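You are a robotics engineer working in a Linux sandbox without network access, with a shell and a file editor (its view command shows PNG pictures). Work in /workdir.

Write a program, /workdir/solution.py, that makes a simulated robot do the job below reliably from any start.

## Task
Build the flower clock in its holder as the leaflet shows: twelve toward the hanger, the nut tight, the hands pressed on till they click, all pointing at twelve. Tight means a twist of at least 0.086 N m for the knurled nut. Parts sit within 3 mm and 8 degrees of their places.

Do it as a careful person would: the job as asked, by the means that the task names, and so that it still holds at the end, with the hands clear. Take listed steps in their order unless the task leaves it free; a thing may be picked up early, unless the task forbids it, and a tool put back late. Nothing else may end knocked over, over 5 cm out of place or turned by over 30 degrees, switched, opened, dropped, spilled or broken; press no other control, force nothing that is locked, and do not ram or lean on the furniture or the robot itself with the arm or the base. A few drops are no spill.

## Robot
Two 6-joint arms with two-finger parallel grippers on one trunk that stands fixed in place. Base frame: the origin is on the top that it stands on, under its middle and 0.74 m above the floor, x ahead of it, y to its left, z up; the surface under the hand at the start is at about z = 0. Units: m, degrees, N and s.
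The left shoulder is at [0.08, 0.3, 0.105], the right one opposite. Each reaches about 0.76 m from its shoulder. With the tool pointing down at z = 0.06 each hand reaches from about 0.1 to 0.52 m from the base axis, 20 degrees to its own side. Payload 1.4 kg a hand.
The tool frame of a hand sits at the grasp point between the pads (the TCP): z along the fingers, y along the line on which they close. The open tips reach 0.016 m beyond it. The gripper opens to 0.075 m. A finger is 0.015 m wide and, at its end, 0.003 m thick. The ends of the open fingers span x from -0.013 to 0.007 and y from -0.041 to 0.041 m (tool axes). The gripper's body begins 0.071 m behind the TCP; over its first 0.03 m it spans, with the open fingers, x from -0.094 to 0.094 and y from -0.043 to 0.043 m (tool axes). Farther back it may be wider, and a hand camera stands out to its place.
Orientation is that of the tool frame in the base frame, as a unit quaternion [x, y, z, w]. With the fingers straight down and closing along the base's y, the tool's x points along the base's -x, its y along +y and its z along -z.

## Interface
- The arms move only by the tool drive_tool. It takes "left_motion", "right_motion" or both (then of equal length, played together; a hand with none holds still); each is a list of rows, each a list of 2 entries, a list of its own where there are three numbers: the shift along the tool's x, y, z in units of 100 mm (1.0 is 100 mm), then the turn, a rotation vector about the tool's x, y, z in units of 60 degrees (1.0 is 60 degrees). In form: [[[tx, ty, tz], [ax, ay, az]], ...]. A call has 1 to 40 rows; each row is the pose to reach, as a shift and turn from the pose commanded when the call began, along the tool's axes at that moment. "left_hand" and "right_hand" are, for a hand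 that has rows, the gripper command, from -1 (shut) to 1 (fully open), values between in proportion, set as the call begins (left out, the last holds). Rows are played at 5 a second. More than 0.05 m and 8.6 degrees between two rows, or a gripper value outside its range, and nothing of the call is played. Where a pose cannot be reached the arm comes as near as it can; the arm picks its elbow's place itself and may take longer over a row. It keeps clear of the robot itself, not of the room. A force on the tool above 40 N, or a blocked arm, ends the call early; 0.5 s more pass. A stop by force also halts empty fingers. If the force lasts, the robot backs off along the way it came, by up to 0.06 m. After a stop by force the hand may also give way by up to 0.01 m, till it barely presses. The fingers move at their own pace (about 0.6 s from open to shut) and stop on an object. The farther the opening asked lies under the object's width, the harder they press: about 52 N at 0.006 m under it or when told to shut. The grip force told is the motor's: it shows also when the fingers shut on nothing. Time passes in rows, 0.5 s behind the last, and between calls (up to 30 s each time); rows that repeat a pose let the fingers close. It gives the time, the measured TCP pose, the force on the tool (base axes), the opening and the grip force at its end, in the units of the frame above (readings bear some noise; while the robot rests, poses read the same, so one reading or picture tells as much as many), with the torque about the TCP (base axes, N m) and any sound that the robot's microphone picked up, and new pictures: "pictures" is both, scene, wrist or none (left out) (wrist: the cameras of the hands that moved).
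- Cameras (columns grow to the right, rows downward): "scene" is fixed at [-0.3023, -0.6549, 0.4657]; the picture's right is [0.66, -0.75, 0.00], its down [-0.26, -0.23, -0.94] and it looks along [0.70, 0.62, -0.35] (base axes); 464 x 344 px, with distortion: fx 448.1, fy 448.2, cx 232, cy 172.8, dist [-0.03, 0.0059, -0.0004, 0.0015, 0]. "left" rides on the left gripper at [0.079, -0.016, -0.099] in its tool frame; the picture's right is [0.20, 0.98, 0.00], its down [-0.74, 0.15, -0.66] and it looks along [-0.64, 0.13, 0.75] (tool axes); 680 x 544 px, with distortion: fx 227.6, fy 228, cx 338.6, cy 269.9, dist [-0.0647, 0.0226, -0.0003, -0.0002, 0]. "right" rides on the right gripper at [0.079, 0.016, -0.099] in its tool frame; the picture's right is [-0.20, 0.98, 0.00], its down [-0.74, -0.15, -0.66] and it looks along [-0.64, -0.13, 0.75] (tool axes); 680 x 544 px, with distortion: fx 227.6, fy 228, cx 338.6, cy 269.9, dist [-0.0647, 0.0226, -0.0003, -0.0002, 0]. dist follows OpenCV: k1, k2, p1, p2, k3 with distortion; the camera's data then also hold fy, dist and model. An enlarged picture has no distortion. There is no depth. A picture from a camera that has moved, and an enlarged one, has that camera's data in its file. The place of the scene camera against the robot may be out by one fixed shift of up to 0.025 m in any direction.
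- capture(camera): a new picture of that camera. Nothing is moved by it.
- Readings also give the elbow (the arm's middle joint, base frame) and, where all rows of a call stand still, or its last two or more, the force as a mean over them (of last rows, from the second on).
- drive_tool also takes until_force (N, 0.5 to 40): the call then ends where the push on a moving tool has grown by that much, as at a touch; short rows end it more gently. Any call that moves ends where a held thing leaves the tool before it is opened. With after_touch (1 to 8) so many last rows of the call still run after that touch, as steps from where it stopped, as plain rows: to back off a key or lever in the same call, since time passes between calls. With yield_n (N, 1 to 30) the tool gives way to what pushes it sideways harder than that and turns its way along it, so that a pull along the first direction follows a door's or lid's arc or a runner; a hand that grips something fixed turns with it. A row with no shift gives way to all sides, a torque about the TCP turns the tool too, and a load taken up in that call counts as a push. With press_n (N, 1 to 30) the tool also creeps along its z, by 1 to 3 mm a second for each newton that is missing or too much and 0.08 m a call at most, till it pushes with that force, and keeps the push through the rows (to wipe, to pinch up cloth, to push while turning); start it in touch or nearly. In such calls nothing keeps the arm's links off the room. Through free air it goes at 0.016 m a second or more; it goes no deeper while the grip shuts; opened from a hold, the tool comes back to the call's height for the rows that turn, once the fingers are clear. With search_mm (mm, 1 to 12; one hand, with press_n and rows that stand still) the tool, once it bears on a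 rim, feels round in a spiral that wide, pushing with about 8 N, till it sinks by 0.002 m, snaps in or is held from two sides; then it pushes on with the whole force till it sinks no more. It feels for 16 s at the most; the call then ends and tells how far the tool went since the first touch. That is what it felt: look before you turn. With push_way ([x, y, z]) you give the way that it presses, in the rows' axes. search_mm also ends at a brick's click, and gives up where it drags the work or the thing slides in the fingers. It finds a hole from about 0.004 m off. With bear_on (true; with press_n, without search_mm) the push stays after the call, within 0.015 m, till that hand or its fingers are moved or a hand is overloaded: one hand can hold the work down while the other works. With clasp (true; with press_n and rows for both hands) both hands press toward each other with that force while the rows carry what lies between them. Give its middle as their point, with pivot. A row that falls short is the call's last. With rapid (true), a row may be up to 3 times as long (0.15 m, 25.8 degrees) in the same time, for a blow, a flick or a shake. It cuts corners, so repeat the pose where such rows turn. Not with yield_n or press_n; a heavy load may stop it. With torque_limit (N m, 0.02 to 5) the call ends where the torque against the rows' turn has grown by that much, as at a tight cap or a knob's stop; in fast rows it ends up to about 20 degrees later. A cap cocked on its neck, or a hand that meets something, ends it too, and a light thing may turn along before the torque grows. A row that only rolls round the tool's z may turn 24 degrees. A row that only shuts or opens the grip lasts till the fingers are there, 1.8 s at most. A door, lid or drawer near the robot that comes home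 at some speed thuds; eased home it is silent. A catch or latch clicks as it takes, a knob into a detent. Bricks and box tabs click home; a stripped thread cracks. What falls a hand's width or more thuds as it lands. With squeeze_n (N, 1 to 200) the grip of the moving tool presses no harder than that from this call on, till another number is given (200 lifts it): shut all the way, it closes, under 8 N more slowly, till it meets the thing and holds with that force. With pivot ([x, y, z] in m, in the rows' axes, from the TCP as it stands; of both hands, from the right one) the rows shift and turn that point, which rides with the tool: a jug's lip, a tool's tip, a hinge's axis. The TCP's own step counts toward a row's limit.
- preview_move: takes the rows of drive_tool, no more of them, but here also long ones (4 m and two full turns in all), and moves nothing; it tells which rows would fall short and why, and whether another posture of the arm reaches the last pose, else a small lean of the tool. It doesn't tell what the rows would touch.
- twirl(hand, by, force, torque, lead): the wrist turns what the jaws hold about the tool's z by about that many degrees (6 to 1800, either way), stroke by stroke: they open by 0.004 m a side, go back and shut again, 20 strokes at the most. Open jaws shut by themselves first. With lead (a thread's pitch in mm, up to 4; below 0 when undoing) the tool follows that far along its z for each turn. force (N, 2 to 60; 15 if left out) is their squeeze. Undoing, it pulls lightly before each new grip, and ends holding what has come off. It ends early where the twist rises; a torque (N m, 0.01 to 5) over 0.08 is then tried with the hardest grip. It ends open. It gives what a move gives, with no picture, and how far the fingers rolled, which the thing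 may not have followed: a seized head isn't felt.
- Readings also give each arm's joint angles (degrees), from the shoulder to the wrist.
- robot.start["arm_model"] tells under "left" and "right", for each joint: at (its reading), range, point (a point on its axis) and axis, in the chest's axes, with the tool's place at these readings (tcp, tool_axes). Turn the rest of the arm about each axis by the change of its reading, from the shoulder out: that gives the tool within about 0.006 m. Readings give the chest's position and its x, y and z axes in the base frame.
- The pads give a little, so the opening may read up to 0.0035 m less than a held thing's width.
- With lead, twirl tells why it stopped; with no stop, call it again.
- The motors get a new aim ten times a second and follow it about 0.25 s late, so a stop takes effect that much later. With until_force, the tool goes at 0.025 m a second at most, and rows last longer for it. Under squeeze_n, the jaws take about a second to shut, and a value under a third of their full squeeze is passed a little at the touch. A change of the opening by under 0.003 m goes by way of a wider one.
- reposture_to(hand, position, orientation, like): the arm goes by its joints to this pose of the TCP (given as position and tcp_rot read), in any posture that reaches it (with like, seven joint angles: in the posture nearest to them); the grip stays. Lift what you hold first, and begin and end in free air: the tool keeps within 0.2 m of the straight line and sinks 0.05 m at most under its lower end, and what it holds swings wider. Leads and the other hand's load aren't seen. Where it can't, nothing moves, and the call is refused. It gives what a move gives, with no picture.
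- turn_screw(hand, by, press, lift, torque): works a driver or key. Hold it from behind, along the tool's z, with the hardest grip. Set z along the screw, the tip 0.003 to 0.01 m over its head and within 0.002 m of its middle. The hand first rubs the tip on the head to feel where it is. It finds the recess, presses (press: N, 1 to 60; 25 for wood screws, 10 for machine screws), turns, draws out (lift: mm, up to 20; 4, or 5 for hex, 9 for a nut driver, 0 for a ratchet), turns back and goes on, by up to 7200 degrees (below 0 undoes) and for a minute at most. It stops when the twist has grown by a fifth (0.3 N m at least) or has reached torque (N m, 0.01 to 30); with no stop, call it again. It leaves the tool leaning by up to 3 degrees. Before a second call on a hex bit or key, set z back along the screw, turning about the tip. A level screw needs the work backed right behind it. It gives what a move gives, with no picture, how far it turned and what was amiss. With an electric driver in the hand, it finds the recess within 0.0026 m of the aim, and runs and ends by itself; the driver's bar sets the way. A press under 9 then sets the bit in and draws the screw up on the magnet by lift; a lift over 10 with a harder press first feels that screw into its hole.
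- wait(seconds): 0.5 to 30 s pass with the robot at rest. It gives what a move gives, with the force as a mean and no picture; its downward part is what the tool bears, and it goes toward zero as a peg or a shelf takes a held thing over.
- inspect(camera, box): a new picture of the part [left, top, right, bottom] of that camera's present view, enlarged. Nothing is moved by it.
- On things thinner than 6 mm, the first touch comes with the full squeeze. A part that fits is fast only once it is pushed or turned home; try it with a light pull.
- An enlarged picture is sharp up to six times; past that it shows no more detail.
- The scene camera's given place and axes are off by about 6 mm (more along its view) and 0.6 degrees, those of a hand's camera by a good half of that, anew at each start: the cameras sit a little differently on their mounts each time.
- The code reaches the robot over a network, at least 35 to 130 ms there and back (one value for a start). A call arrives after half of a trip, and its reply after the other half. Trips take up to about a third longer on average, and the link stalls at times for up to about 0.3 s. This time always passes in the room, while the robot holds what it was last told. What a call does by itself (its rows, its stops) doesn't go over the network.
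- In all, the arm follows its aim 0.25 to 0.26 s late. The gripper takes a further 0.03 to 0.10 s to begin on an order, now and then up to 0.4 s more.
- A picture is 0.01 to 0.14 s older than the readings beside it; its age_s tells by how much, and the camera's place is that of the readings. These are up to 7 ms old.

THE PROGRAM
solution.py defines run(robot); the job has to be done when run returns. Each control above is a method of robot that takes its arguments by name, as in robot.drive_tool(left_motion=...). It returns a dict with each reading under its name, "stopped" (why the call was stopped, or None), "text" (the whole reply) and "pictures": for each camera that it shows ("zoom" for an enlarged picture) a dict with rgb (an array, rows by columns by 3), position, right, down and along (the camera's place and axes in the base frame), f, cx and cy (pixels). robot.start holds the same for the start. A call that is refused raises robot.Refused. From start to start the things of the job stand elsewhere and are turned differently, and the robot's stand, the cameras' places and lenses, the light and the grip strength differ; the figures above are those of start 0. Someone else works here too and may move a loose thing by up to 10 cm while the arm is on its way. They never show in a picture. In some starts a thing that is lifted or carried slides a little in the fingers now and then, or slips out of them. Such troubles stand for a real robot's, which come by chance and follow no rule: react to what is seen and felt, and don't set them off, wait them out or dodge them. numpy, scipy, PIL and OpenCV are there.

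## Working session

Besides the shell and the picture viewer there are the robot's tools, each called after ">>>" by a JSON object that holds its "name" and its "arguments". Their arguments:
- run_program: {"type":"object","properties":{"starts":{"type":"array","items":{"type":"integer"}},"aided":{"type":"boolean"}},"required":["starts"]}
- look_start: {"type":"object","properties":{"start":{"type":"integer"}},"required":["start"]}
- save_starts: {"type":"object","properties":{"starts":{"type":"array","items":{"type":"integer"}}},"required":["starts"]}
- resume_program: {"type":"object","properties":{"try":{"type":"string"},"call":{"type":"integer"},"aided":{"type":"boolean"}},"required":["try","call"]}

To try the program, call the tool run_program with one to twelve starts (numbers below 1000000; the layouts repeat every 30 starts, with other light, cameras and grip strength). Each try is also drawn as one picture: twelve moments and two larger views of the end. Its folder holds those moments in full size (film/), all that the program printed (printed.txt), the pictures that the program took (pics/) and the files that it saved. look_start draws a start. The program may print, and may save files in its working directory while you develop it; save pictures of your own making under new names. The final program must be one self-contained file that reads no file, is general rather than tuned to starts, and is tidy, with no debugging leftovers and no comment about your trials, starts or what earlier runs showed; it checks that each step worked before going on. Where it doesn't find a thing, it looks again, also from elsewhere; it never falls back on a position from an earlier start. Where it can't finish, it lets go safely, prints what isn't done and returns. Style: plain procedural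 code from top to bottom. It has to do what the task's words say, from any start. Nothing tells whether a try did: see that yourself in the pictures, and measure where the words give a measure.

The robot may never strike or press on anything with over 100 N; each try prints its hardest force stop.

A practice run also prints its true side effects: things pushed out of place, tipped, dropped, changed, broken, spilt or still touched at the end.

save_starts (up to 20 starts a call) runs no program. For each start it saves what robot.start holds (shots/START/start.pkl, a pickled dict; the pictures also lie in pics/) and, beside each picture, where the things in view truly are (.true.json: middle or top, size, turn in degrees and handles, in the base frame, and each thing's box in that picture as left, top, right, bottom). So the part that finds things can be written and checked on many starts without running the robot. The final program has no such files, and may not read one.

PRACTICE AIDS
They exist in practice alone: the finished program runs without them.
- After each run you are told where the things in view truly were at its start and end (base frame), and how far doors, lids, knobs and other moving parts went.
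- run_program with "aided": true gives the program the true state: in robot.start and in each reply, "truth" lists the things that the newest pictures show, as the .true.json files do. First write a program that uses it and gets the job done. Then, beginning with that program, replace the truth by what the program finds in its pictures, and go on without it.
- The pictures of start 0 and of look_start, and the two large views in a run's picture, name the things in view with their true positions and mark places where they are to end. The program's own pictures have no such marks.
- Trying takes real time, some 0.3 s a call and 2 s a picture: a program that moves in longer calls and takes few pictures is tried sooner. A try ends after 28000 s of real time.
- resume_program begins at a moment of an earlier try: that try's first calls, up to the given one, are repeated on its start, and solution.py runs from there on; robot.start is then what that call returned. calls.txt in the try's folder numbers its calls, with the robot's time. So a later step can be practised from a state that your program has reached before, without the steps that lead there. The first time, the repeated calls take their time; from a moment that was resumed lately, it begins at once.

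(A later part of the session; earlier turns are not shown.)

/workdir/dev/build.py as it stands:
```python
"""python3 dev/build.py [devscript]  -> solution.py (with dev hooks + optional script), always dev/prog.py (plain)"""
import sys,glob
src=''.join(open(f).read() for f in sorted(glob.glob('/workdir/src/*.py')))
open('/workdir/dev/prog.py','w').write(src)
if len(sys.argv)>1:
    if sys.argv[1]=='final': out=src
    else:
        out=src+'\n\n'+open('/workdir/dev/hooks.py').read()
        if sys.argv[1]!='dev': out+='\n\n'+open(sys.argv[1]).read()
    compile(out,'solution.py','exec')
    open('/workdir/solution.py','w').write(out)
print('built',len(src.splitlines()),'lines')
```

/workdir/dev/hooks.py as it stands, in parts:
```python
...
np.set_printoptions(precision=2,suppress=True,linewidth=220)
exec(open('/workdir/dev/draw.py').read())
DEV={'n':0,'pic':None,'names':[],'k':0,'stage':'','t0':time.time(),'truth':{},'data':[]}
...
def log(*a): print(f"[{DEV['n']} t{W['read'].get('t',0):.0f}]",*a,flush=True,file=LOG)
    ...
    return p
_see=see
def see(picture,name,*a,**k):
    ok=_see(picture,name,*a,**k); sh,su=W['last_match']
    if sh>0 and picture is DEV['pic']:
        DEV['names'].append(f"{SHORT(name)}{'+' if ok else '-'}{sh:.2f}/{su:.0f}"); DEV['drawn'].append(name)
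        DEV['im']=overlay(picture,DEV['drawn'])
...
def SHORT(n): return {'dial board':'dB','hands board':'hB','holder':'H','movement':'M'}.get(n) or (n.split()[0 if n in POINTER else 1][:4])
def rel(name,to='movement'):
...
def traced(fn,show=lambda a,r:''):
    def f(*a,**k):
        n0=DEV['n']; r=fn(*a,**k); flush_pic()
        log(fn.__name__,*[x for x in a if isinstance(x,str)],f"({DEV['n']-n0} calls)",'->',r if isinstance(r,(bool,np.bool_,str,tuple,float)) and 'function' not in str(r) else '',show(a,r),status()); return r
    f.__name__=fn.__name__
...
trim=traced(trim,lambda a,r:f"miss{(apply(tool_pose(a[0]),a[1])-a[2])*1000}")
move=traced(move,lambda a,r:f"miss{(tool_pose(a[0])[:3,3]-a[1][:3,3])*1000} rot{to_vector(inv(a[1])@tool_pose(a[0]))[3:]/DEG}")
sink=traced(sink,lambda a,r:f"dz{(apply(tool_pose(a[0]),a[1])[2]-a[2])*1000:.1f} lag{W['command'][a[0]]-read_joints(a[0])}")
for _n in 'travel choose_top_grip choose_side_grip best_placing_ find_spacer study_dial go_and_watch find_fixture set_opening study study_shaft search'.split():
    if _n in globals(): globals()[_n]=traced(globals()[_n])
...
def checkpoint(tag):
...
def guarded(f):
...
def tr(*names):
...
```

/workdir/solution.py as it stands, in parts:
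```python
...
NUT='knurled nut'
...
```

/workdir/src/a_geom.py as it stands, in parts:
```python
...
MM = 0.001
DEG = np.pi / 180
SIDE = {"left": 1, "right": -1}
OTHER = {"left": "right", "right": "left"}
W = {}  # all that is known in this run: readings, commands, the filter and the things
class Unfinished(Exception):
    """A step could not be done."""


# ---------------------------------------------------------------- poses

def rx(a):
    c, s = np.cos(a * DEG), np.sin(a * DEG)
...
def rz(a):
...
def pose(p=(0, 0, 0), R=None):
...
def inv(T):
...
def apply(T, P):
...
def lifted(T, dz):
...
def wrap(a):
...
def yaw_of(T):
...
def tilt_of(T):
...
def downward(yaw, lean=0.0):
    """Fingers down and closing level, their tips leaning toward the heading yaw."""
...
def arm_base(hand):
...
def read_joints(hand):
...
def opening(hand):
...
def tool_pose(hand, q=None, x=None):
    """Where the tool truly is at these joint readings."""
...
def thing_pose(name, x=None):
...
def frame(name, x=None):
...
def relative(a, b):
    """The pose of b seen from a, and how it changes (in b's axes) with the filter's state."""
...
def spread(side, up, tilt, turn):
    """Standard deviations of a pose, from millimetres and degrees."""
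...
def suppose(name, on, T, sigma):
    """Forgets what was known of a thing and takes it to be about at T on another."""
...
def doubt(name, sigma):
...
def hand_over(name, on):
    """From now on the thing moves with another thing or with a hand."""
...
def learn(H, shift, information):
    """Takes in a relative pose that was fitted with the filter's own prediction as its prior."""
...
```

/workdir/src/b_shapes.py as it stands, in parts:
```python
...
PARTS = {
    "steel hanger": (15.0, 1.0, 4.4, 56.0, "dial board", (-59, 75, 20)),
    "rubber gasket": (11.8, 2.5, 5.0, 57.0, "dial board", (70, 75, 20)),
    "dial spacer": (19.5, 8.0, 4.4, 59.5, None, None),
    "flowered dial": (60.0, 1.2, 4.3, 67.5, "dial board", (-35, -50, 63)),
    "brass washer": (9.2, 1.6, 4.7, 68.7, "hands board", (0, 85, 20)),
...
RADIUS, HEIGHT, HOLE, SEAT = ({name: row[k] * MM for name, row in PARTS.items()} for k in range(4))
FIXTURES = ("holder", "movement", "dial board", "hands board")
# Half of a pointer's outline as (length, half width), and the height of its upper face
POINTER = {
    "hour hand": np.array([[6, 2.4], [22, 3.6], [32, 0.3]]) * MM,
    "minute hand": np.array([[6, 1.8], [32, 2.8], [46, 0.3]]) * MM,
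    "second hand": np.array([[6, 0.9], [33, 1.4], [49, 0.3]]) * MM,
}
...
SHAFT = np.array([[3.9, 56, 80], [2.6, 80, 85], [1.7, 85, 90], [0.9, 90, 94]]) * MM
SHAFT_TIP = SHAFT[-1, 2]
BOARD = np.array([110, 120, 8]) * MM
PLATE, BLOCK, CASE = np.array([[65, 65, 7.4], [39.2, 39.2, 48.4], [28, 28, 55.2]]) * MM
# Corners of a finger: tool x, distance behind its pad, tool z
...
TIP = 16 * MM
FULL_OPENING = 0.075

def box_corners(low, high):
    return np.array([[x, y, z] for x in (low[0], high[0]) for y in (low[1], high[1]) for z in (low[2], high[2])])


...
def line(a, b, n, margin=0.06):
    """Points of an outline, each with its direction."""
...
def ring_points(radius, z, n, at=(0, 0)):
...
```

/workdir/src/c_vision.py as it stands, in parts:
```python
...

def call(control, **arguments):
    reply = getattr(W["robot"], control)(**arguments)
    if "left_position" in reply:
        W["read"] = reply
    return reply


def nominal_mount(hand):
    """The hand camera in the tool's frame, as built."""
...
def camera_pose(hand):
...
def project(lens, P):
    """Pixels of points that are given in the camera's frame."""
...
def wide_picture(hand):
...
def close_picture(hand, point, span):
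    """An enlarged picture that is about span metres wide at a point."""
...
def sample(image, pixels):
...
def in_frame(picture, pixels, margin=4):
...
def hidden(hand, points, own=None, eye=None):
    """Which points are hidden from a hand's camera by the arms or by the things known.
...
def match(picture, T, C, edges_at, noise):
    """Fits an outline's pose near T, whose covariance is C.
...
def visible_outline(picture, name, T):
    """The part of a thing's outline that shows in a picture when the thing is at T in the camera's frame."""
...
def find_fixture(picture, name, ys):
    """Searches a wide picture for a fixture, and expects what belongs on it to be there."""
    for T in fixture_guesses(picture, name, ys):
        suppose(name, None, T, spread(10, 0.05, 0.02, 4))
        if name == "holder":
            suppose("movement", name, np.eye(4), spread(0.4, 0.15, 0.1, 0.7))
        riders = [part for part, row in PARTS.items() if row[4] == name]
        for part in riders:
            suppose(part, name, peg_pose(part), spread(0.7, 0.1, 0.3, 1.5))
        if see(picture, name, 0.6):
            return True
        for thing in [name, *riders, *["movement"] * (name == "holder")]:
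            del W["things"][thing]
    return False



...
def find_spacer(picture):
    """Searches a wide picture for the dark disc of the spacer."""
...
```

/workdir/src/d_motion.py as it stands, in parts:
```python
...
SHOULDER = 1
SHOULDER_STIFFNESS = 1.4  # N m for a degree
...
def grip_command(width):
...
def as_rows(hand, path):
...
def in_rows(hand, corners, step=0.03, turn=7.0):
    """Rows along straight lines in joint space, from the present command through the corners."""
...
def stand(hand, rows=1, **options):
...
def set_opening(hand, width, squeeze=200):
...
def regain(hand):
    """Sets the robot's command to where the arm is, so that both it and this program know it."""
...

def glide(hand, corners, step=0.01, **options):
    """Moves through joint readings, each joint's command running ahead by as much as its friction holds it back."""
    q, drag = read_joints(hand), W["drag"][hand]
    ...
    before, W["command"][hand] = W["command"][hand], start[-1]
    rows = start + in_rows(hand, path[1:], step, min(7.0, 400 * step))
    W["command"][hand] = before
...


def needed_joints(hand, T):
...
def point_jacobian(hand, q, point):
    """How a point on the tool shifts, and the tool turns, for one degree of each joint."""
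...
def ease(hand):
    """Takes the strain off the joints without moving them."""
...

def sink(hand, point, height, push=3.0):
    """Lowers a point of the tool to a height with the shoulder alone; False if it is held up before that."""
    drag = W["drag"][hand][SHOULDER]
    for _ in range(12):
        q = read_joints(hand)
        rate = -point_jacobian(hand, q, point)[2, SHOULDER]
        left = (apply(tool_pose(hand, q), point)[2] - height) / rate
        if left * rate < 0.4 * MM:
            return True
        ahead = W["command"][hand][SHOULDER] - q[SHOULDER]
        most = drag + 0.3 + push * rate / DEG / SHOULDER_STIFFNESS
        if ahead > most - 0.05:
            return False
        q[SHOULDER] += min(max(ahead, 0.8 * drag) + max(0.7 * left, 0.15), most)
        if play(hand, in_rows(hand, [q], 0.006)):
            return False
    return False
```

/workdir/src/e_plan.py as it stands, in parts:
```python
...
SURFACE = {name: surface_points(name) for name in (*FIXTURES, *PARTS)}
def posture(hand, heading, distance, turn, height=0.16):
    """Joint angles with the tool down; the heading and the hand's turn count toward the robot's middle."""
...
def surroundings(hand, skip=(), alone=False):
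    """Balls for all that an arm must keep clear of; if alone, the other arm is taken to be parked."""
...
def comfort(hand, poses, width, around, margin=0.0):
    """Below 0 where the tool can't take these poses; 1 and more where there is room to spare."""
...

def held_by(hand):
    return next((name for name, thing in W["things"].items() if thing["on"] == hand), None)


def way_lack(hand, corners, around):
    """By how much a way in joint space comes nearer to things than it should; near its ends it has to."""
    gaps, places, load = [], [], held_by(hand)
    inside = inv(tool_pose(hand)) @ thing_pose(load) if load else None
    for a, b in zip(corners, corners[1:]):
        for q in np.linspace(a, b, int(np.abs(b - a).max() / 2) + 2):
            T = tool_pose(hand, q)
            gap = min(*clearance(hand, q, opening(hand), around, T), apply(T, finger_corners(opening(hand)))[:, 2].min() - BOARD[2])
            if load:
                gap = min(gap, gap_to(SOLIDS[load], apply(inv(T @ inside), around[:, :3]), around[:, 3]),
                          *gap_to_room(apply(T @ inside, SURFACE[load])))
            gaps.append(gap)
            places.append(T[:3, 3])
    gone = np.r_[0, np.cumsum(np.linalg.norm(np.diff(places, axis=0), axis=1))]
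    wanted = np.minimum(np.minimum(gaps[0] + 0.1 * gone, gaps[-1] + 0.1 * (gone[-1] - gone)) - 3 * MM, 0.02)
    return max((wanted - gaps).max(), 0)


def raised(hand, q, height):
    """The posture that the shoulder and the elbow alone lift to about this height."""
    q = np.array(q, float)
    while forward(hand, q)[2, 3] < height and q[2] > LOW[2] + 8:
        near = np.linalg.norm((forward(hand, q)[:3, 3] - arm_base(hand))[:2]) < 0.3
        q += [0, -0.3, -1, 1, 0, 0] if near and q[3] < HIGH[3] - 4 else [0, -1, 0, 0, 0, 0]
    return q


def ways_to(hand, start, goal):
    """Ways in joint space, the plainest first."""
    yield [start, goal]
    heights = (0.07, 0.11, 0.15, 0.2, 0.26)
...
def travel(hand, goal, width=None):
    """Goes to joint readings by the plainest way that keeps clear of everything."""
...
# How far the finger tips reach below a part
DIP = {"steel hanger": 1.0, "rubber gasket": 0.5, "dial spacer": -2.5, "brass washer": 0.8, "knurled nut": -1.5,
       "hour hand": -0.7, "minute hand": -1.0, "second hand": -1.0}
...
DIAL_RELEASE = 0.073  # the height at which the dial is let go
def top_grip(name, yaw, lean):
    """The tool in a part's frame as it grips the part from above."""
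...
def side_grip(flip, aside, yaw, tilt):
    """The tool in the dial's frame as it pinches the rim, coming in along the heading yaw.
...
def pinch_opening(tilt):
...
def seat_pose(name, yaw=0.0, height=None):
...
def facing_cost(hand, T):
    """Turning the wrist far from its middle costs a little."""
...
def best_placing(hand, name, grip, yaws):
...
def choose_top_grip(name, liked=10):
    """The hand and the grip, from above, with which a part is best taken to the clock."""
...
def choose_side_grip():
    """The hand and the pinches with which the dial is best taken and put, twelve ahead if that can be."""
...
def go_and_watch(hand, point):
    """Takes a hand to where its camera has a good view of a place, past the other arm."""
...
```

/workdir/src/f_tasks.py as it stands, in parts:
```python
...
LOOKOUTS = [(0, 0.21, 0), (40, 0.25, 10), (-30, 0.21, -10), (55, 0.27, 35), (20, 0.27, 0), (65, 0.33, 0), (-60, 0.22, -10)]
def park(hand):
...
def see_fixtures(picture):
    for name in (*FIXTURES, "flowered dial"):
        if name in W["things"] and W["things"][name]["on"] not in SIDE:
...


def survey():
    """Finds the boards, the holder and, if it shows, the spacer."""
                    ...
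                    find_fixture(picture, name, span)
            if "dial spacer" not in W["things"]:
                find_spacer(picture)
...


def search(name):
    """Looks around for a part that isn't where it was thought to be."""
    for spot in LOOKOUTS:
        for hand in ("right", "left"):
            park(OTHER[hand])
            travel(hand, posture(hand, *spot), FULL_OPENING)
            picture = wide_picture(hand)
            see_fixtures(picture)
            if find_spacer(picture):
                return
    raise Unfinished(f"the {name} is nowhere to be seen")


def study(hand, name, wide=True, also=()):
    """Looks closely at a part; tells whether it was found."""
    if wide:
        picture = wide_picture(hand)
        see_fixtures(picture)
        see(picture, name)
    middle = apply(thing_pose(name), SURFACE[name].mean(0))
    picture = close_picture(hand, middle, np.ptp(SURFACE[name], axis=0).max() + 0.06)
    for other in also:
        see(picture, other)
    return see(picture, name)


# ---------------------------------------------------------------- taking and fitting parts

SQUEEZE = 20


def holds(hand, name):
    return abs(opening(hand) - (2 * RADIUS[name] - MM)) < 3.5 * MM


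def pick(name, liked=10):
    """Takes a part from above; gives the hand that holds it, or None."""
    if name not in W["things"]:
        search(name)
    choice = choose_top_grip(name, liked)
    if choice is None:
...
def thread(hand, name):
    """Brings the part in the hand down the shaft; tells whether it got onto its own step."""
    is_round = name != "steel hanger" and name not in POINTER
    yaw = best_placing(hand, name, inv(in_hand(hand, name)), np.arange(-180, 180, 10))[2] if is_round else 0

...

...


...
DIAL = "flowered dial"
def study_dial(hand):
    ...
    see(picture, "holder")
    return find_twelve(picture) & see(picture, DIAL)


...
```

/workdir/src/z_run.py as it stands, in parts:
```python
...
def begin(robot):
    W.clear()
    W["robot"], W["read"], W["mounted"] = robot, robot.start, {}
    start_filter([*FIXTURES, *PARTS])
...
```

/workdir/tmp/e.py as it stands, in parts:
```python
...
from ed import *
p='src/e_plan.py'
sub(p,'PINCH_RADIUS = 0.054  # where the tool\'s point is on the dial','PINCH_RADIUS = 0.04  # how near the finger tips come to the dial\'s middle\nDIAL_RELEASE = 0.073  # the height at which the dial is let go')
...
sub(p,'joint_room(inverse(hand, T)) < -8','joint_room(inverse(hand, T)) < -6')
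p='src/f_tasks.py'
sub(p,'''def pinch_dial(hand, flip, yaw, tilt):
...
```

```bash
cd /workdir && mkdir -p bak && cp -r src bak/src_015 && python3 - <<'E'
import sys; sys.path.insert(0,'/workdir/dev'); from ed import *
sub('src/a_geom.py','''    """A step could not be done."""
''','''    """A step could not be done."""


class Mishap(Exception):
    """A try at a step went wrong, and the step may be tried again."""
''')
sub('src/b_shapes.py','FIXTURES = (','HANGER, GASKET, SPACER, DIAL, WASHER, NUT = list(PARTS)[:6]\nFIXTURES = (')
sub('src/b_shapes.py','SHAFT_TIP = SHAFT[-1, 2]\n','SHAFT_TIP = SHAFT[-1, 2]\nTHREAD_START, PITCH = 76.3 * MM, 1.0 * MM\n')
import re
for f in ('b_shapes','c_vision','d_motion','e_plan'):
    p=f'/workdir/src/{f}.py'; s=open(p).read()
    head=''
    if f=='b_shapes':
        i=s.index('HANGER, GASKET'); head,s=s[:i],s[i:]
    for a,b in (('"steel hanger"','HANGER'),('"flowered dial"','DIAL'),('"dial spacer"','SPACER'),('"rubber gasket"','GASKET'),('"brass washer"','WASHER'),('"knurled nut"','NUT')): s=s.replace(a,b)
    open(p,'w').write(head+s)
sub('src/b_shapes.py','def box_corners(','''def is_round(name):
    return name in (GASKET, SPACER, WASHER, NUT)


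def box_corners(''')
sub('src/e_plan.py','    is_round = name != HANGER and name not in POINTER\n','')
sub('src/e_plan.py','if is_round else','if is_round(name) else',0)
fn('src/c_vision.py','call','''
def call(control, **arguments):
    reply = getattr(W["robot"], control)(**arguments)
    if "left_position" in reply:
        W["read"] = reply
    W["heard"] += " ".join(line for line in reply["text"].splitlines() if line.startswith("heard"))
    return reply
''')
fn('src/c_vision.py','see','''
def sighting(picture, name):
    """The share of a thing's outline that is found near where it is expected, and what the filter can learn from it."""
    hand = picture["hand"]
    T, H = relative(hand, name)
    C = H @ W["P"] @ H.T
    change, information, share = match(picture, inv(W["mount"][hand]) @ T, C,
                                       lambda at: visible_outline(picture, name, at), 0.8)
    surprise = change @ np.linalg.solve(C + 1e-14 * np.eye(6), change)
    return share * (surprise < 50), (H, change, information)


def see(picture, name, least=0.5, slack=None):
    """Looks for a thing where it is expected, or shifted by about slack; tells whether it was found."""
    before, best = W["P"], (-1, None, None)
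    for k in (0,) if slack is None else (0, 0.35, 1):
        W["P"] = before.copy()
        if k:
            doubt(name, k * slack)
        share, lesson = sighting(picture, name)
        if share > best[0] + 0.08:
            best = share, lesson, W["P"]
        if share > 0.85:
            break
    share, lesson, W["P"] = best if best[0] >= least else (0, None, before)
    if lesson:
        learn(*lesson)
    return lesson is not None
''')
fn('src/c_vision.py','find_twelve','''
def read_dial(picture):
    """Turns the dial, as it is known, to where its marks show; tells whether the yellow twelve was among them."""
    angles = np.arange(360)
    points = apply(thing_pose(DIAL), np.stack([ring_points(r, HEIGHT[DIAL], 360) for r in np.linspace(0.046, 0.054, 7)]))
    pixels = project(picture, apply(inv(camera_pose(picture["hand"])), points))
    shown = (in_frame(picture, pixels) & ~hidden(picture["hand"], points.reshape(-1, 3), DIAL).reshape(7, -1)).all(0)
    if shown.sum() < 90:
        return False
    colours = sample(picture["image"], pixels)
    light = colours.mean(-1)
    light = np.clip((light - np.median(light[:, shown])) / 60, 0, 1) * shown
    yellow = np.clip(colours[..., :2].min(-1) - 1.25 * colours[..., 2] - 15, 0, None).mean(0) * shown
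    apart = np.abs(wrap(angles[:, None] - angles - 0.5))
    spots = (apart < 2) @ light[2:5].mean(0) - ((apart > 3) & (apart < 7)) @ light.mean(0)
    dots = sum(np.roll(spots, -30 * hour) for hour in range(12) if hour % 3)
    twelve = (apart < 11) @ yellow
    found = twelve.max() > 25 and shown[apart[twelve.argmax()] < 11].mean() > 0.9
    near = apart[twelve.argmax()] < 10 if found else apart[0] < 40
    turn = wrap(np.where(near, dots, -99).argmax())
    if abs(turn) > 1 and (found or dots[turn] > 4):
        hand_over(DIAL, W["things"][DIAL]["on"])
        W["things"][DIAL]["origin"] = W["things"][DIAL]["origin"] @ pose(R=rz(turn))
        doubt(DIAL, spread(0.2, 0, 0.3, 1))
    return found
''')
sub('src/c_vision.py','riders = [part for part, row in PARTS.items() if row[4] == name]','riders = [part for part in W["on pegs"] if PARTS[part][4] == name]')
fn('src/d_motion.py','play','''
def held_by(hand):
    return next((name for name, thing in W["things"].items() if thing["on"] == hand), None)


def holds(hand, name):
    """Whether the fingers stand as far apart as the part is wide."""
    return abs(opening(hand) - (0 if name == DIAL else 2 * RADIUS[name] - MM)) < 3.5 * MM


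def lose(name, why):
    W["last place"][name] = thing_pose(name)[:3, 3]
    del W["things"][name]
    raise Mishap(f"the {name} {why}")


def play(hand, path, width=None, **options):
    """Commands joint angles row by row; gives why the robot stopped early, or None."""
    if width is not None:
        options[hand + "_hand"] = grip_command(width)
    for first in range(0, len(path), 40):
        piece = path[first:first + 40]
        reply = call("drive_tool", **as_rows(hand, piece), **options)
        W["command"][hand] = np.array(piece[-1], float)
        stopped = reply["stopped"] or ("out of reach" if "out of reach" in reply["text"] else None)
        if stopped or "press_n" in options:
            regain(hand)
        load = held_by(hand)
        if load and (not holds(hand, load) or "left the tool" in str(stopped)):
            lose(load, "slipped out of the fingers")
        if stopped:
            return stopped
    return None
''')
fn('src/e_plan.py','held_by','')
cut('src/d_motion.py','\n\ndef sink(',None,'''
def sink(hand, point, height, push=3.0):
    """Lowers a point of the tool to a height with the shoulder alone; False if it is held up before that."""
    drag, command = W["drag"][hand][SHOULDER], read_joints(hand)
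    for _ in range(12):
        q = read_joints(hand)
        rate = -point_jacobian(hand, q, point)[2, SHOULDER]
        left = (apply(tool_pose(hand, q), point)[2] - height) / rate
        if left * rate < 0.4 * MM:
            return True
        ahead = W["command"][hand][SHOULDER] - q[SHOULDER]
        most = drag + 0.3 + push * rate / DEG / SHOULDER_STIFFNESS
        if ahead > most - 0.05:
            return False
        command[SHOULDER] = q[SHOULDER] + min(max(ahead, 0.8 * drag) + max(0.7 * left, 0.15), most)
        if play(hand, in_rows(hand, [command], 0.006)):
            return False
    return False


def above(hand, T, rise):
    """The joint readings from which the shoulder alone lowers the tool by rise to a pose."""
    q = needed_joints(hand, T)
    q[SHOULDER] += rise / point_jacobian(hand, q, np.zeros(3))[2, SHOULDER]
    return q
''')
cut('src/f_tasks.py','def search(name)',None,'''def search(name):
    """Looks around for a part that isn't where it was thought to be."""
    for spot in LOOKOUTS:
        for hand in ("right", "left"):
            park(OTHER[hand])
            travel(hand, posture(hand, *spot), FULL_OPENING)
            picture = wide_picture(hand)
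            see_fixtures(picture)
            if name == SPACER and find_spacer(picture):
                return
    raise Unfinished(f"the {name} is nowhere to be seen")


SLIDE = spread(2.5, 2.5, 8, 8)  # how far a part may have shifted unnoticed


def study(hand, name, wide=True, also=()):
    """Looks closely at a part; tells whether it was found."""
    if wide:
        picture = wide_picture(hand)
        see_fixtures(picture)
        see(picture, name)
    middle = apply(thing_pose(name), SURFACE[name].mean(0))
    picture = close_picture(hand, middle, np.ptp(SURFACE[name], axis=0).max() + 0.06)
    for other in also:
        see(picture, other)
    return see(picture, name, slack=SLIDE)


def study_shaft(hand, name, wide=True):
    """Looks closely at the shaft and at a part over it or on it; tells whether the part was found."""
    if wide:
        see_fixtures(wide_picture(hand))
    picture = close_picture(hand, seat_pose(name, 0, 0.08)[:3, 3], 0.09)
    see(picture, "movement")
    return see(picture, name, slack=SLIDE)


# ---------------------------------------------------------------- taking and fitting parts

SQUEEZE = 20


def in_hand(hand, name):
    return inv(tool_pose(hand)) @ thing_pose(name)


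def on_shaft(name):
    """A part's pose in the movement's frame."""
    return inv(thing_pose("movement")) @ thing_pose(name)


def off_axis(name):
    return np.linalg.norm(on_shaft(name)[:2, 3])


def entry_height(name):
    """The top of the step of the shaft on which a part sits."""
    return SHAFT[1 + list(POINTER).index(name), 2] if name in POINTER else SHAFT[0, 2]


def rest_height(name):
    """Where a part comes to lie when it is put on."""
    return THREAD_START if name == NUT else SEAT[name]


def sits(name, height):
    T = on_shaft(name)
    straight = is_round(name) or name == DIAL or abs(yaw_of(T)) < 4.5
    return off_axis(name) < 2.5 * MM and abs(T[2, 3] - height) < 2 * MM and tilt_of(T) < 5 and straight


def pick(name):
    """Takes a part from above; gives the hand that holds it."""
    if name not in W["things"]:
        search(name)
    choice = choose_top_grip(name)
    if choice is None:
        raise Unfinished(f"no way to grip the {name}")
    _, hand, yaw, lean = choice
    grip = top_grip(name, yaw, lean)
    rise = max(0.02, SHAFT_TIP + 0.01 - on_shaft(name)[2, 3]) if W["things"][name]["on"] == "movement" else 0.02
    park(OTHER[hand])
    travel(hand, needed_joints(hand, lifted(thing_pose(name) @ grip, rise + 0.015)), 2 * RADIUS[name] + 0.014)
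    for height, step in ((HEIGHT[name] + 0.004, 0.008), (MM, 0.004)):
        if not study(hand, name):
            lose(name, "is not where it was")
        move(hand, lifted(thing_pose(name) @ grip, height), step)
    study(hand, name, False)
    trim(hand, inv(grip)[:3, 3], thing_pose(name)[:3, 3], 0.6 * MM, 0.5 * MM)
    ease(hand)
    set_opening(hand, 0, SQUEEZE)
    doubt(name, spread(0.4, 0.15, 1.5, 2))
    study(hand, name, False)
    if not holds(hand, name):
        set_opening(hand, 2 * RADIUS[name] + 0.014)
        move(hand, lifted(tool_pose(hand), rise))
        raise Mishap(f"the fingers missed the {name}")
    hand_over(name, hand)
    W["on pegs"].discard(name)
    move(hand, lifted(tool_pose(hand), rise), 0.005)
    doubt(name, spread(0.15, 0.15, 1.5, 1))
    study(hand, name, False)
    return hand


def centre(hand, name, tolerance):
    """Brings the hole of the part in the hand over the shaft's axis, at its present height."""
    trim(hand, in_hand(hand, name)[:3, 3], seat_pose(name, 0, on_shaft(name)[2, 3])[:3, 3], tolerance, 5 * MM, 8)


def lower(hand, name, height, push=3.0):
    return sink(hand, in_hand(hand, name)[:3, 3], seat_pose(name, 0, height)[2, 3], push)


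def thread(hand, name, yaw):
    """Brings the part in the hand down the shaft, onto its own step."""
    entry, top = entry_height(name), SHAFT_TIP + 0.012

    def start():
        return above(hand, seat_pose(name, yaw, entry) @ inv(in_hand(hand, name)), top - entry)

    travel(hand, start())
    for attempt in range(4):
        for _ in range(3):
            study_shaft(hand, name)
            if np.abs(start() - read_joints(hand)).max() < 2.5 and off_axis(name) < 5 * MM:
                break
            glide(hand, [start()], 0.006)
        if attempt:
            go_and_watch(OTHER[hand], seat_pose(name, 0, entry)[:3, 3])
            study_shaft(OTHER[hand], name)
        centre(hand, name, 0.6 * MM)
        lower(hand, name, entry + 3.5 * MM)
        study_shaft(hand, name)
        centre(hand, name, 0.25 * MM)
        lower(hand, name, max(entry - 3 * MM, rest_height(name)))
        doubt(name, spread(0.15, 0.3, 1.5, 0.5))
        if study_shaft(hand, name, False) and on_shaft(name)[2, 3] < entry - 1.5 * MM and off_axis(name) < 2 * MM:
            return
        move(hand, lifted(tool_pose(hand), top - on_shaft(name)[2, 3]), 0.005)
    raise Unfinished(f"the {name} won't go onto the shaft")


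def let_go(hand, name):
    """Leaves a part on the clock; tells whether it sits as it should."""
    ease(hand)
    turn = yaw_of(on_shaft(name))
    suppose(name, "movement", pose((0, 0, rest_height(name)), rz(turn)), spread(0.3, 0.7, 1.5, 3))
    set_opening(hand, 2 * RADIUS[name] + 0.014)
    move(hand, lifted(tool_pose(hand), SHAFT_TIP + 0.012 - min(rest_height(name), 0.085)))
    if not study(hand, name, also=["movement"]):
        lose(name, "is not on its seat")
    return sits(name, rest_height(name))


def fit_ring(name):
    hand = pick(name)
    yaw = best_placing(hand, name, inv(in_hand(hand, name)), np.arange(-180, 180, 10))[2] if is_round(name) else 0
    thread(hand, name, yaw)
    if rest_height(name) < 0.065:
        move(hand, seat_pose(name, yaw, SEAT[name] + 5 * MM) @ inv(in_hand(hand, name)), 0.004)
        study_shaft(hand, name, False)
    lower(hand, name, rest_height(name) + max(DIP[name], 0) * MM + 0.5 * MM, 1.5)
    return let_go(hand, name)


def clicked():
    return W["heard"].rfind("snap") > W["heard"].rfind("pop")


def fit_hand(name):
    hand = pick(name)
    W["heard"] = ""
    thread(hand, name, 0)
    for push in (1.5, 3, 5, 8):
        if not clicked():
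            lower(hand, name, SEAT[name] - 1.5 * MM, push)
    return let_go(hand, name) and clicked()


# ---------------------------------------------------------------- the dial

def study_dial(hand):
    """Tells whether the dial and its twelve were found."""
    see_fixtures(wide_picture(hand))
    picture = close_picture(hand, thing_pose(DIAL)[:3, 3], 0.19)
    see(picture, "holder")
    see(picture, DIAL, slack=SLIDE)
    return read_dial(picture) & see(picture, DIAL)


def pinch_dial(hand, pinch):
    grip = side_grip(*pinch)
    park(OTHER[hand])
    travel(hand, needed_joints(hand, thing_pose(DIAL) @ grip @ pose((0, 0, -0.04))), pinch_opening(pinch[-1]))
    see_fixtures(wide_picture(hand))
    move(hand, thing_pose(DIAL) @ grip)
    see_fixtures(wide_picture(hand))
    trim(hand, inv(grip)[:3, 3], thing_pose(DIAL)[:3, 3], 3 * MM, 1.5 * MM)
    ease(hand)
    set_opening(hand, 0, 6)
    set_opening(hand, 0, 40)
    T = in_hand(hand, DIAL)
    up = np.array([0, np.sign(T[1, 2]), 0])
    R = cv2.Rodrigues(np.cross(T[:3, 2], up))[0] @ T[:3, :3]
    suppose(DIAL, hand, pose(T[:3, 3] * [1, 0, 1] - up * HEIGHT[DIAL] / 2, R), spread(2, 1.5, 2.5, 1.5))
    W["on pegs"].discard(DIAL)
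    move(hand, lifted(tool_pose(hand), 0.025), 0.012)


def lay_dial(hand, pinch):
    helper = OTHER[hand]

    def aim(height):
        R = thing_pose("movement")[:3, :3] @ side_grip(*pinch)[:3, :3]
        return pose(seat_pose(DIAL, 0, height)[:3, 3] - R @ in_hand(hand, DIAL)[:3, 3], R)

    def look():
        see_fixtures(wide_picture(hand))
        see(close_picture(hand, seat_pose(DIAL, 0, 0.075)[:3, 3], 0.1), "movement")
        return study_dial(helper)

    travel(hand, needed_joints(hand, aim(SHAFT_TIP + 0.018)))
    go_and_watch(helper, thing_pose(DIAL)[:3, 3])
    for _ in range(4):
        for _ in range(4):
            if not look():
                lose(DIAL, "is not seen in the fingers")
            if off_axis(DIAL) < MM and on_shaft(DIAL)[2, 3] < SHAFT_TIP + 0.014:
                break
            trim(hand, in_hand(hand, DIAL)[:3, 3], seat_pose(DIAL, 0, SHAFT_TIP + 0.008)[:3, 3], 0.7 * MM, 4 * MM)
        lower(hand, DIAL, 0.087, 1.5)
        look()
        if off_axis(DIAL) < 2.5 * MM and on_shaft(DIAL)[2, 3] < 0.09:
            move(hand, aim(DIAL_RELEASE + 3 * MM), 0.008)
            lower(hand, DIAL, DIAL_RELEASE + 2 * MM, 1.5)
            doubt(DIAL, spread(0.5, 0.5, 1.5, 1))
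            if study_dial(helper) and off_axis(DIAL) < 2.5 * MM and on_shaft(DIAL)[2, 3] < 0.078:
                break
        move(hand, aim(SHAFT_TIP + 0.012), 0.008)
    else:
        raise Unfinished("the dial won't go onto the shaft")
    ease(hand)
    suppose(DIAL, "movement", pose((0, 0, SEAT[DIAL]), rz(yaw_of(on_shaft(DIAL)))), spread(0.4, 0.5, 1.0, 2))
    set_opening(hand, 0.01, 6)
    back = tool_pose(hand)[:3, 2] * [-1, -1, 0]
    move(hand, pose(0.04 * back / np.linalg.norm(back)) @ tool_pose(hand))
    return study_dial(helper) and sits(DIAL, SEAT[DIAL])


def fit_dial(name):
    choice = choose_side_grip() if name in W["on pegs"] else None
    if choice is None:
        raise Unfinished("no way to grip the dial")
    _, hand, taking, putting = choice
    pinch_dial(hand, taking)
    return lay_dial(hand, putting)


# ---------------------------------------------------------------- turning about the shaft

NUT_OPENING, DIAL_OPENING = 0.03, 0.07


def about_shaft(heading, height):
    """The tool straight over the shaft, with its finger tips at a height."""
    return thing_pose("movement") @ pose((0, 0, height + TIP + 0.5 * MM), downward(heading))


def choose_turner():
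    """The hand that can turn farthest about the shaft, with the middle and the half width of its headings."""
    options = []
    for hand in SIDE:
        around = surroundings(hand, ["movement", *PARTS], True)
        middle = min(range(-180, 180, 5), key=lambda heading: facing_cost(hand, about_shaft(heading, 0.075)))
        for half in (90, 60, 30):
            poses = [about_shaft(middle + turn, z) for turn in range(-half, half + 1, 30) for z in (SEAT[WASHER], 0.11)]
            room = comfort(hand, poses, DIAL_OPENING, around)
            if room > 0:
                near = np.linalg.norm(thing_pose("movement")[:2, 3] - arm_base(hand)[:2])
                options.append((half / 30 + min(room, 1) - near, hand, middle, half))
    if not options:
        raise Unfinished("neither hand can stand straight over the shaft")
    return max(options)[1:]


def swing(hand, heading, height, turn=8.0, **options):
    """Turns the tool about the shaft to a heading, in rows of so many degrees; gives why it stopped early, or None."""
    T = inv(thing_pose("movement")) @ tool_pose(hand)
    facing = heading + SIDE[hand] * 0
    start = W["middle"] + wrap(yaw_of(T) + 180 - W["middle"])
    n = int(abs(facing - start) / (2 * turn - 2)) + 1
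    ways = np.linspace([start, T[2, 3] - TIP - 0.5 * MM], [heading, height], n + 1)[1:]
    return glide(hand, [needed_joints(hand, about_shaft(*way)) for way in ways], 0.03, turn, **options)


def dial_turn(hand):
    """By how much the dial's twelve is off the hanger's line, as a hand over the shaft sees it."""
    doubt(DIAL, spread(0.1, 0, 0.2, 1))
    picture = wide_picture(hand)
    read_dial(picture)
    see_fixtures(picture)
    return yaw_of(on_shaft(DIAL))


def turn_dial(hand, middle, by, push):
    """Turns the dial with the tips of the open fingers pressed on it."""
    top = SEAT[WASHER]
    travel(hand, needed_joints(hand, about_shaft(middle - by / 2, 0.1)), DIAL_OPENING)
    dial_turn(hand)
    move(hand, about_shaft(middle - by / 2, top + 5 * MM), 0.006)
    sink(hand, np.array([0, 0, TIP]), seat_pose(DIAL, 0, top - 2 * MM)[2, 3], 1.5)
    stand(hand, 5, press_n=push) if False else None
    swing(hand, middle + by / 2, top, 2.0, press_n=push)
    move(hand, about_shaft(middle + by / 2, 0.1), 0.008)
    W["things"][DIAL]["origin"] = W["things"][DIAL]["origin"] @ pose(R=rz(by * (abs(by) > 30)))


def nut_stroke(hand, middle, half, squeeze, turn, limit):
    """One clockwise turn of the nut; tells whether the twist reached the limit."""
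    height = on_shaft(NUT)[2, 3] + 2 * MM
    swing(hand, middle + half, height + MM)
    doubt(NUT, spread(0, 0.4, 0, 0))
    study_shaft(hand, NUT, False)
    height = on_shaft(NUT)[2, 3] + 2 * MM
    trim(hand, np.array([0, 0, TIP]), seat_pose(NUT, 0, height + 0.5 * MM)[:3, 3], 1.5 * MM, 1.5 * MM, 5)
    set_opening(hand, 0, squeeze)
    stopped = swing(hand, middle - half, height - PITCH * half / 180, turn, torque_limit=limit)
    ease(hand)
    set_opening(hand, NUT_OPENING)
    return stopped
''')
sub('src/d_motion.py','def glide(hand, corners, step=0.01, **options):','def glide(hand, corners, step=0.01, turn=None, **options):')
sub('src/d_motion.py','min(7.0, 400 * step))','turn or min(7.0, 400 * step))')
sub('src/z_run.py','W["robot"], W["read"], W["mounted"] = robot, robot.start, {}','''W.update({"robot": robot, "read": robot.start, "mounted": {}, "heard": "", "last place": {},
              "on pegs": {name for name, row in PARTS.items() if row[4]}})''')
# hooks
sub('dev/hooks.py','''_see=see
def see(picture,name,*a,**k):
    ok=_see(picture,name,*a,**k); sh,su=W['last_match']
    if sh>0 and picture is DEV['pic']:
        DEV['names'].append(f"{SHORT(name)}{'+' if ok else '-'}{sh:.2f}/{su:.0f}"); DEV['drawn'].append(name)''','''_sighting=sighting
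def sighting(picture,name):
    r=_sighting(picture,name); DEV['shares'].append(r[0]); return r
_see=see
def see(picture,name,*a,**k):
    DEV['shares']=[]; ok=_see(picture,name,*a,**k); sh=DEV['shares']
    if (max(sh)>0 or name in PARTS) and picture is DEV['pic']:
        DEV['names'].append(f"{SHORT(name)}{'+' if ok else '-'}"+'/'.join(f'{s*100:.0f}' for s in sh)); DEV['drawn'].append(name)''')
sub('dev/hooks.py',"study study_shaft search'","study study_shaft search choose_turner dial_turn nut_stroke swing turn_dial'")
sub('dev/hooks.py',"isinstance(r,(bool,np.bool_,str,tuple,float))","isinstance(r,(bool,np.bool_,str,tuple,float,np.floating))")
E
sed -i '/stand(hand, 5, press_n=push) if False/d; /facing = heading + SIDE/d; s/abs(facing - start)/abs(heading - start)/' src/f_tasks.py
cat > dev/s1.py <<'E'
def attempt(step,name):
    for k in range(3):
        try:
            ok=step(name); log('STEP',name,ok,rel(name)); tr(name)
            if ok: return
        except Mishap as m:
            log('MISHAP',m); print('MISHAP',m,end='; '); tr(name)
        print('retry',name,end='; ')
    raise Unfinished(name)
def nut_trial(variant):
    hand,middle,half=choose_turner(); W['middle']=middle
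    park(OTHER[hand]); travel(hand,needed_joints(hand,about_shaft(middle,0.1)),DIAL_OPENING)
    for _ in range(3):
        t=dial_turn(hand); tr(DIAL)
        if abs(t)<3: break
        turn_dial(hand,middle,np.clip(-t,-2*half,2*half),2)
    set_opening(hand,NUT_OPENING)
    suppose(NUT,'movement',pose((0,0,THREAD_START)),spread(0.1,0.5,0.5,1))
    move(hand,about_shaft(middle,THREAD_START+4*MM))
    def st(): log('   F',W['read'][hand+'_ft_force'],W['read'][hand+'_moment'],'q6',read_joints(hand)[5],rel(NUT))
    def show(): dial_turn(hand); st(); tr(NUT,DIAL,WASHER)
    sq,lim=variant
    low=0
    for k in range(24):
        r=nut_stroke(hand,middle,half,sq,8.0,lim); show()
        low+=on_shaft(NUT)[2,3]<SEAT[NUT]+0.5*MM
        if (r and low) or low>=3: break
    for k in range(2): nut_stroke(hand,middle,30,200,3.0,0.15); show()
    move(hand,about_shaft(middle-30,0.1))
    checkpoint('nut')
    for push in (3,7,14):
        t=dial_turn(hand); tr(NUT,DIAL,WASHER,'clock movement')
        if abs(t)<2.5: break
        turn_dial(hand,middle,-t,push)
    t=dial_turn(hand); tr(NUT,DIAL,WASHER,'clock movement')
    set_opening(hand,NUT_OPENING); move(hand,about_shaft(middle,SEAT[NUT]+5*MM))
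    nut_stroke(hand,middle,30,200,3.0,0.15); show()
    move(hand,about_shaft(middle-30,0.1))
def run(robot):
    def job():
        begin(robot); seed=int(os.getcwd().split('start')[-1]) if 'start' in os.getcwd() else 0
        DEV['keep']=True
        survey()
        for name in (HANGER,GASKET,SPACER): attempt(fit_ring,name)
        checkpoint('spac')
        attempt(fit_dial,DIAL)
        for name in (WASHER,NUT): attempt(fit_ring,name)
        checkpoint('nuton')
        nut_trial([(20,0.1),(40,0.15)][seed%2])
        for name in POINTER: attempt(fit_hand,name)
        for h in SIDE: park(h)
        checkpoint('end')
    guarded(job)
E
python3 dev/build.py dev/s1.py && python3 -m pyflakes solution.py 2>/dev/null | head; grep -n "getcwd\|runs" runs/015_start0/printed.txt | head -3
cat > dev/t_dial.py <<'E'
exec(open('/workdir/dev/offlib.py').read())
for run,ns in (('012_start0',(235,242,253,258,267,288,297,313,326)),):
  for n in ns:
    out=[]
    for d in (0,7,-13,22,-33,100):
        p=load(run,n); see_fixtures(p); see(p,DIAL); y0=yaw_of(thing_pose(DIAL))
        W['things'][DIAL]['origin']=W['things'][DIAL]['origin']@pose(R=rz(d)); f=read_dial(p); out.append(f"{int(f)}:{wrap(yaw_of(thing_pose(DIAL))-y0):.1f}")
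    print(n,out)
E
python3 dev/t_dial.py
```

```text
built 1810 lines
235 ['1:0.0', '1:-0.0', '1:0.0', '1:-0.0', '1:0.0', '1:-0.0']
242 ['1:0.0', '1:-0.0', '1:0.0', '1:-0.0', '1:0.0', '1:-0.0']
253 ['1:0.0', '1:-0.0', '1:0.0', '1:-0.0', '1:0.0', '1:0.0']
258 ['1:4.0', '1:4.0', '1:4.0', '1:4.0', '1:4.0', '1:3.0']
267 ['1:3.0', '1:3.0', '1:3.0', '1:3.0', '1:3.0', '1:2.0']
288 ['1:4.0', '1:3.0', '1:4.0', '1:3.0', '1:4.0', '1:3.0']
297 ['0:3.0', '1:-24.0', '1:-7.0', '1:-8.0', '1:-24.0', '1:-9.0']
313 ['0:3.0', '1:-25.0', '1:-11.0', '1:-25.0', '1:-26.0', '1:-26.0']
326 ['0:4.0', '1:-7.0', '1:-7.0', '1:-8.0', '1:-7.0', '1:-9.0']
```

```bash
cd /workdir && python3 - <<'E'
import sys; sys.path.insert(0,'/workdir/dev'); from ed import *
sub('src/c_vision.py','''    twelve = (apart < 11) @ yellow
    found = twelve.max() > 25 and shown[apart[twelve.argmax()] < 11].mean() > 0.9
    near = apart[twelve.argmax()] < 10 if found else apart[0] < 40
''','''    twelve = (apart < 10) @ yellow + 0.1 * np.clip(10 - apart, 0, None) @ yellow
    found = twelve.max() > 40
    near = apart[twelve.argmax()] < 14 if found else apart[0] < 40
''')
E
python3 dev/build.py dev/s1.py; python3 dev/t_dial.py
```

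```text
built 1810 lines
235 ['1:0.0', '1:-0.0', '1:0.0', '1:-0.0', '1:0.0', '1:-0.0']
242 ['1:0.0', '1:-0.0', '1:0.0', '1:-0.0', '1:0.0', '1:-0.0']
253 ['1:0.0', '1:-0.0', '1:0.0', '1:-0.0', '1:0.0', '1:0.0']
258 ['1:4.0', '1:4.0', '1:4.0', '1:4.0', '1:4.0', '1:3.0']
267 ['1:3.0', '1:3.0', '1:3.0', '1:3.0', '1:3.0', '1:2.0']
288 ['1:4.0', '1:3.0', '1:4.0', '1:3.0', '1:4.0', '1:3.0']
297 ['1:3.0', '1:3.0', '1:4.0', '1:3.0', '1:4.0', '1:3.0']
313 ['1:3.0', '1:3.0', '1:4.0', '1:3.0', '1:4.0', '1:3.0']
326 ['1:4.0', '1:4.0', '1:4.0', '1:4.0', '1:4.0', '1:3.0']
```

```bash
cd /workdir && sed -i "s/seed=int(os.getcwd.*/seed=int(robot.start['left_position'][2]*1e4)/" dev/s1.py && python3 dev/build.py dev/s1.py
```

```text
built 1810 lines
```

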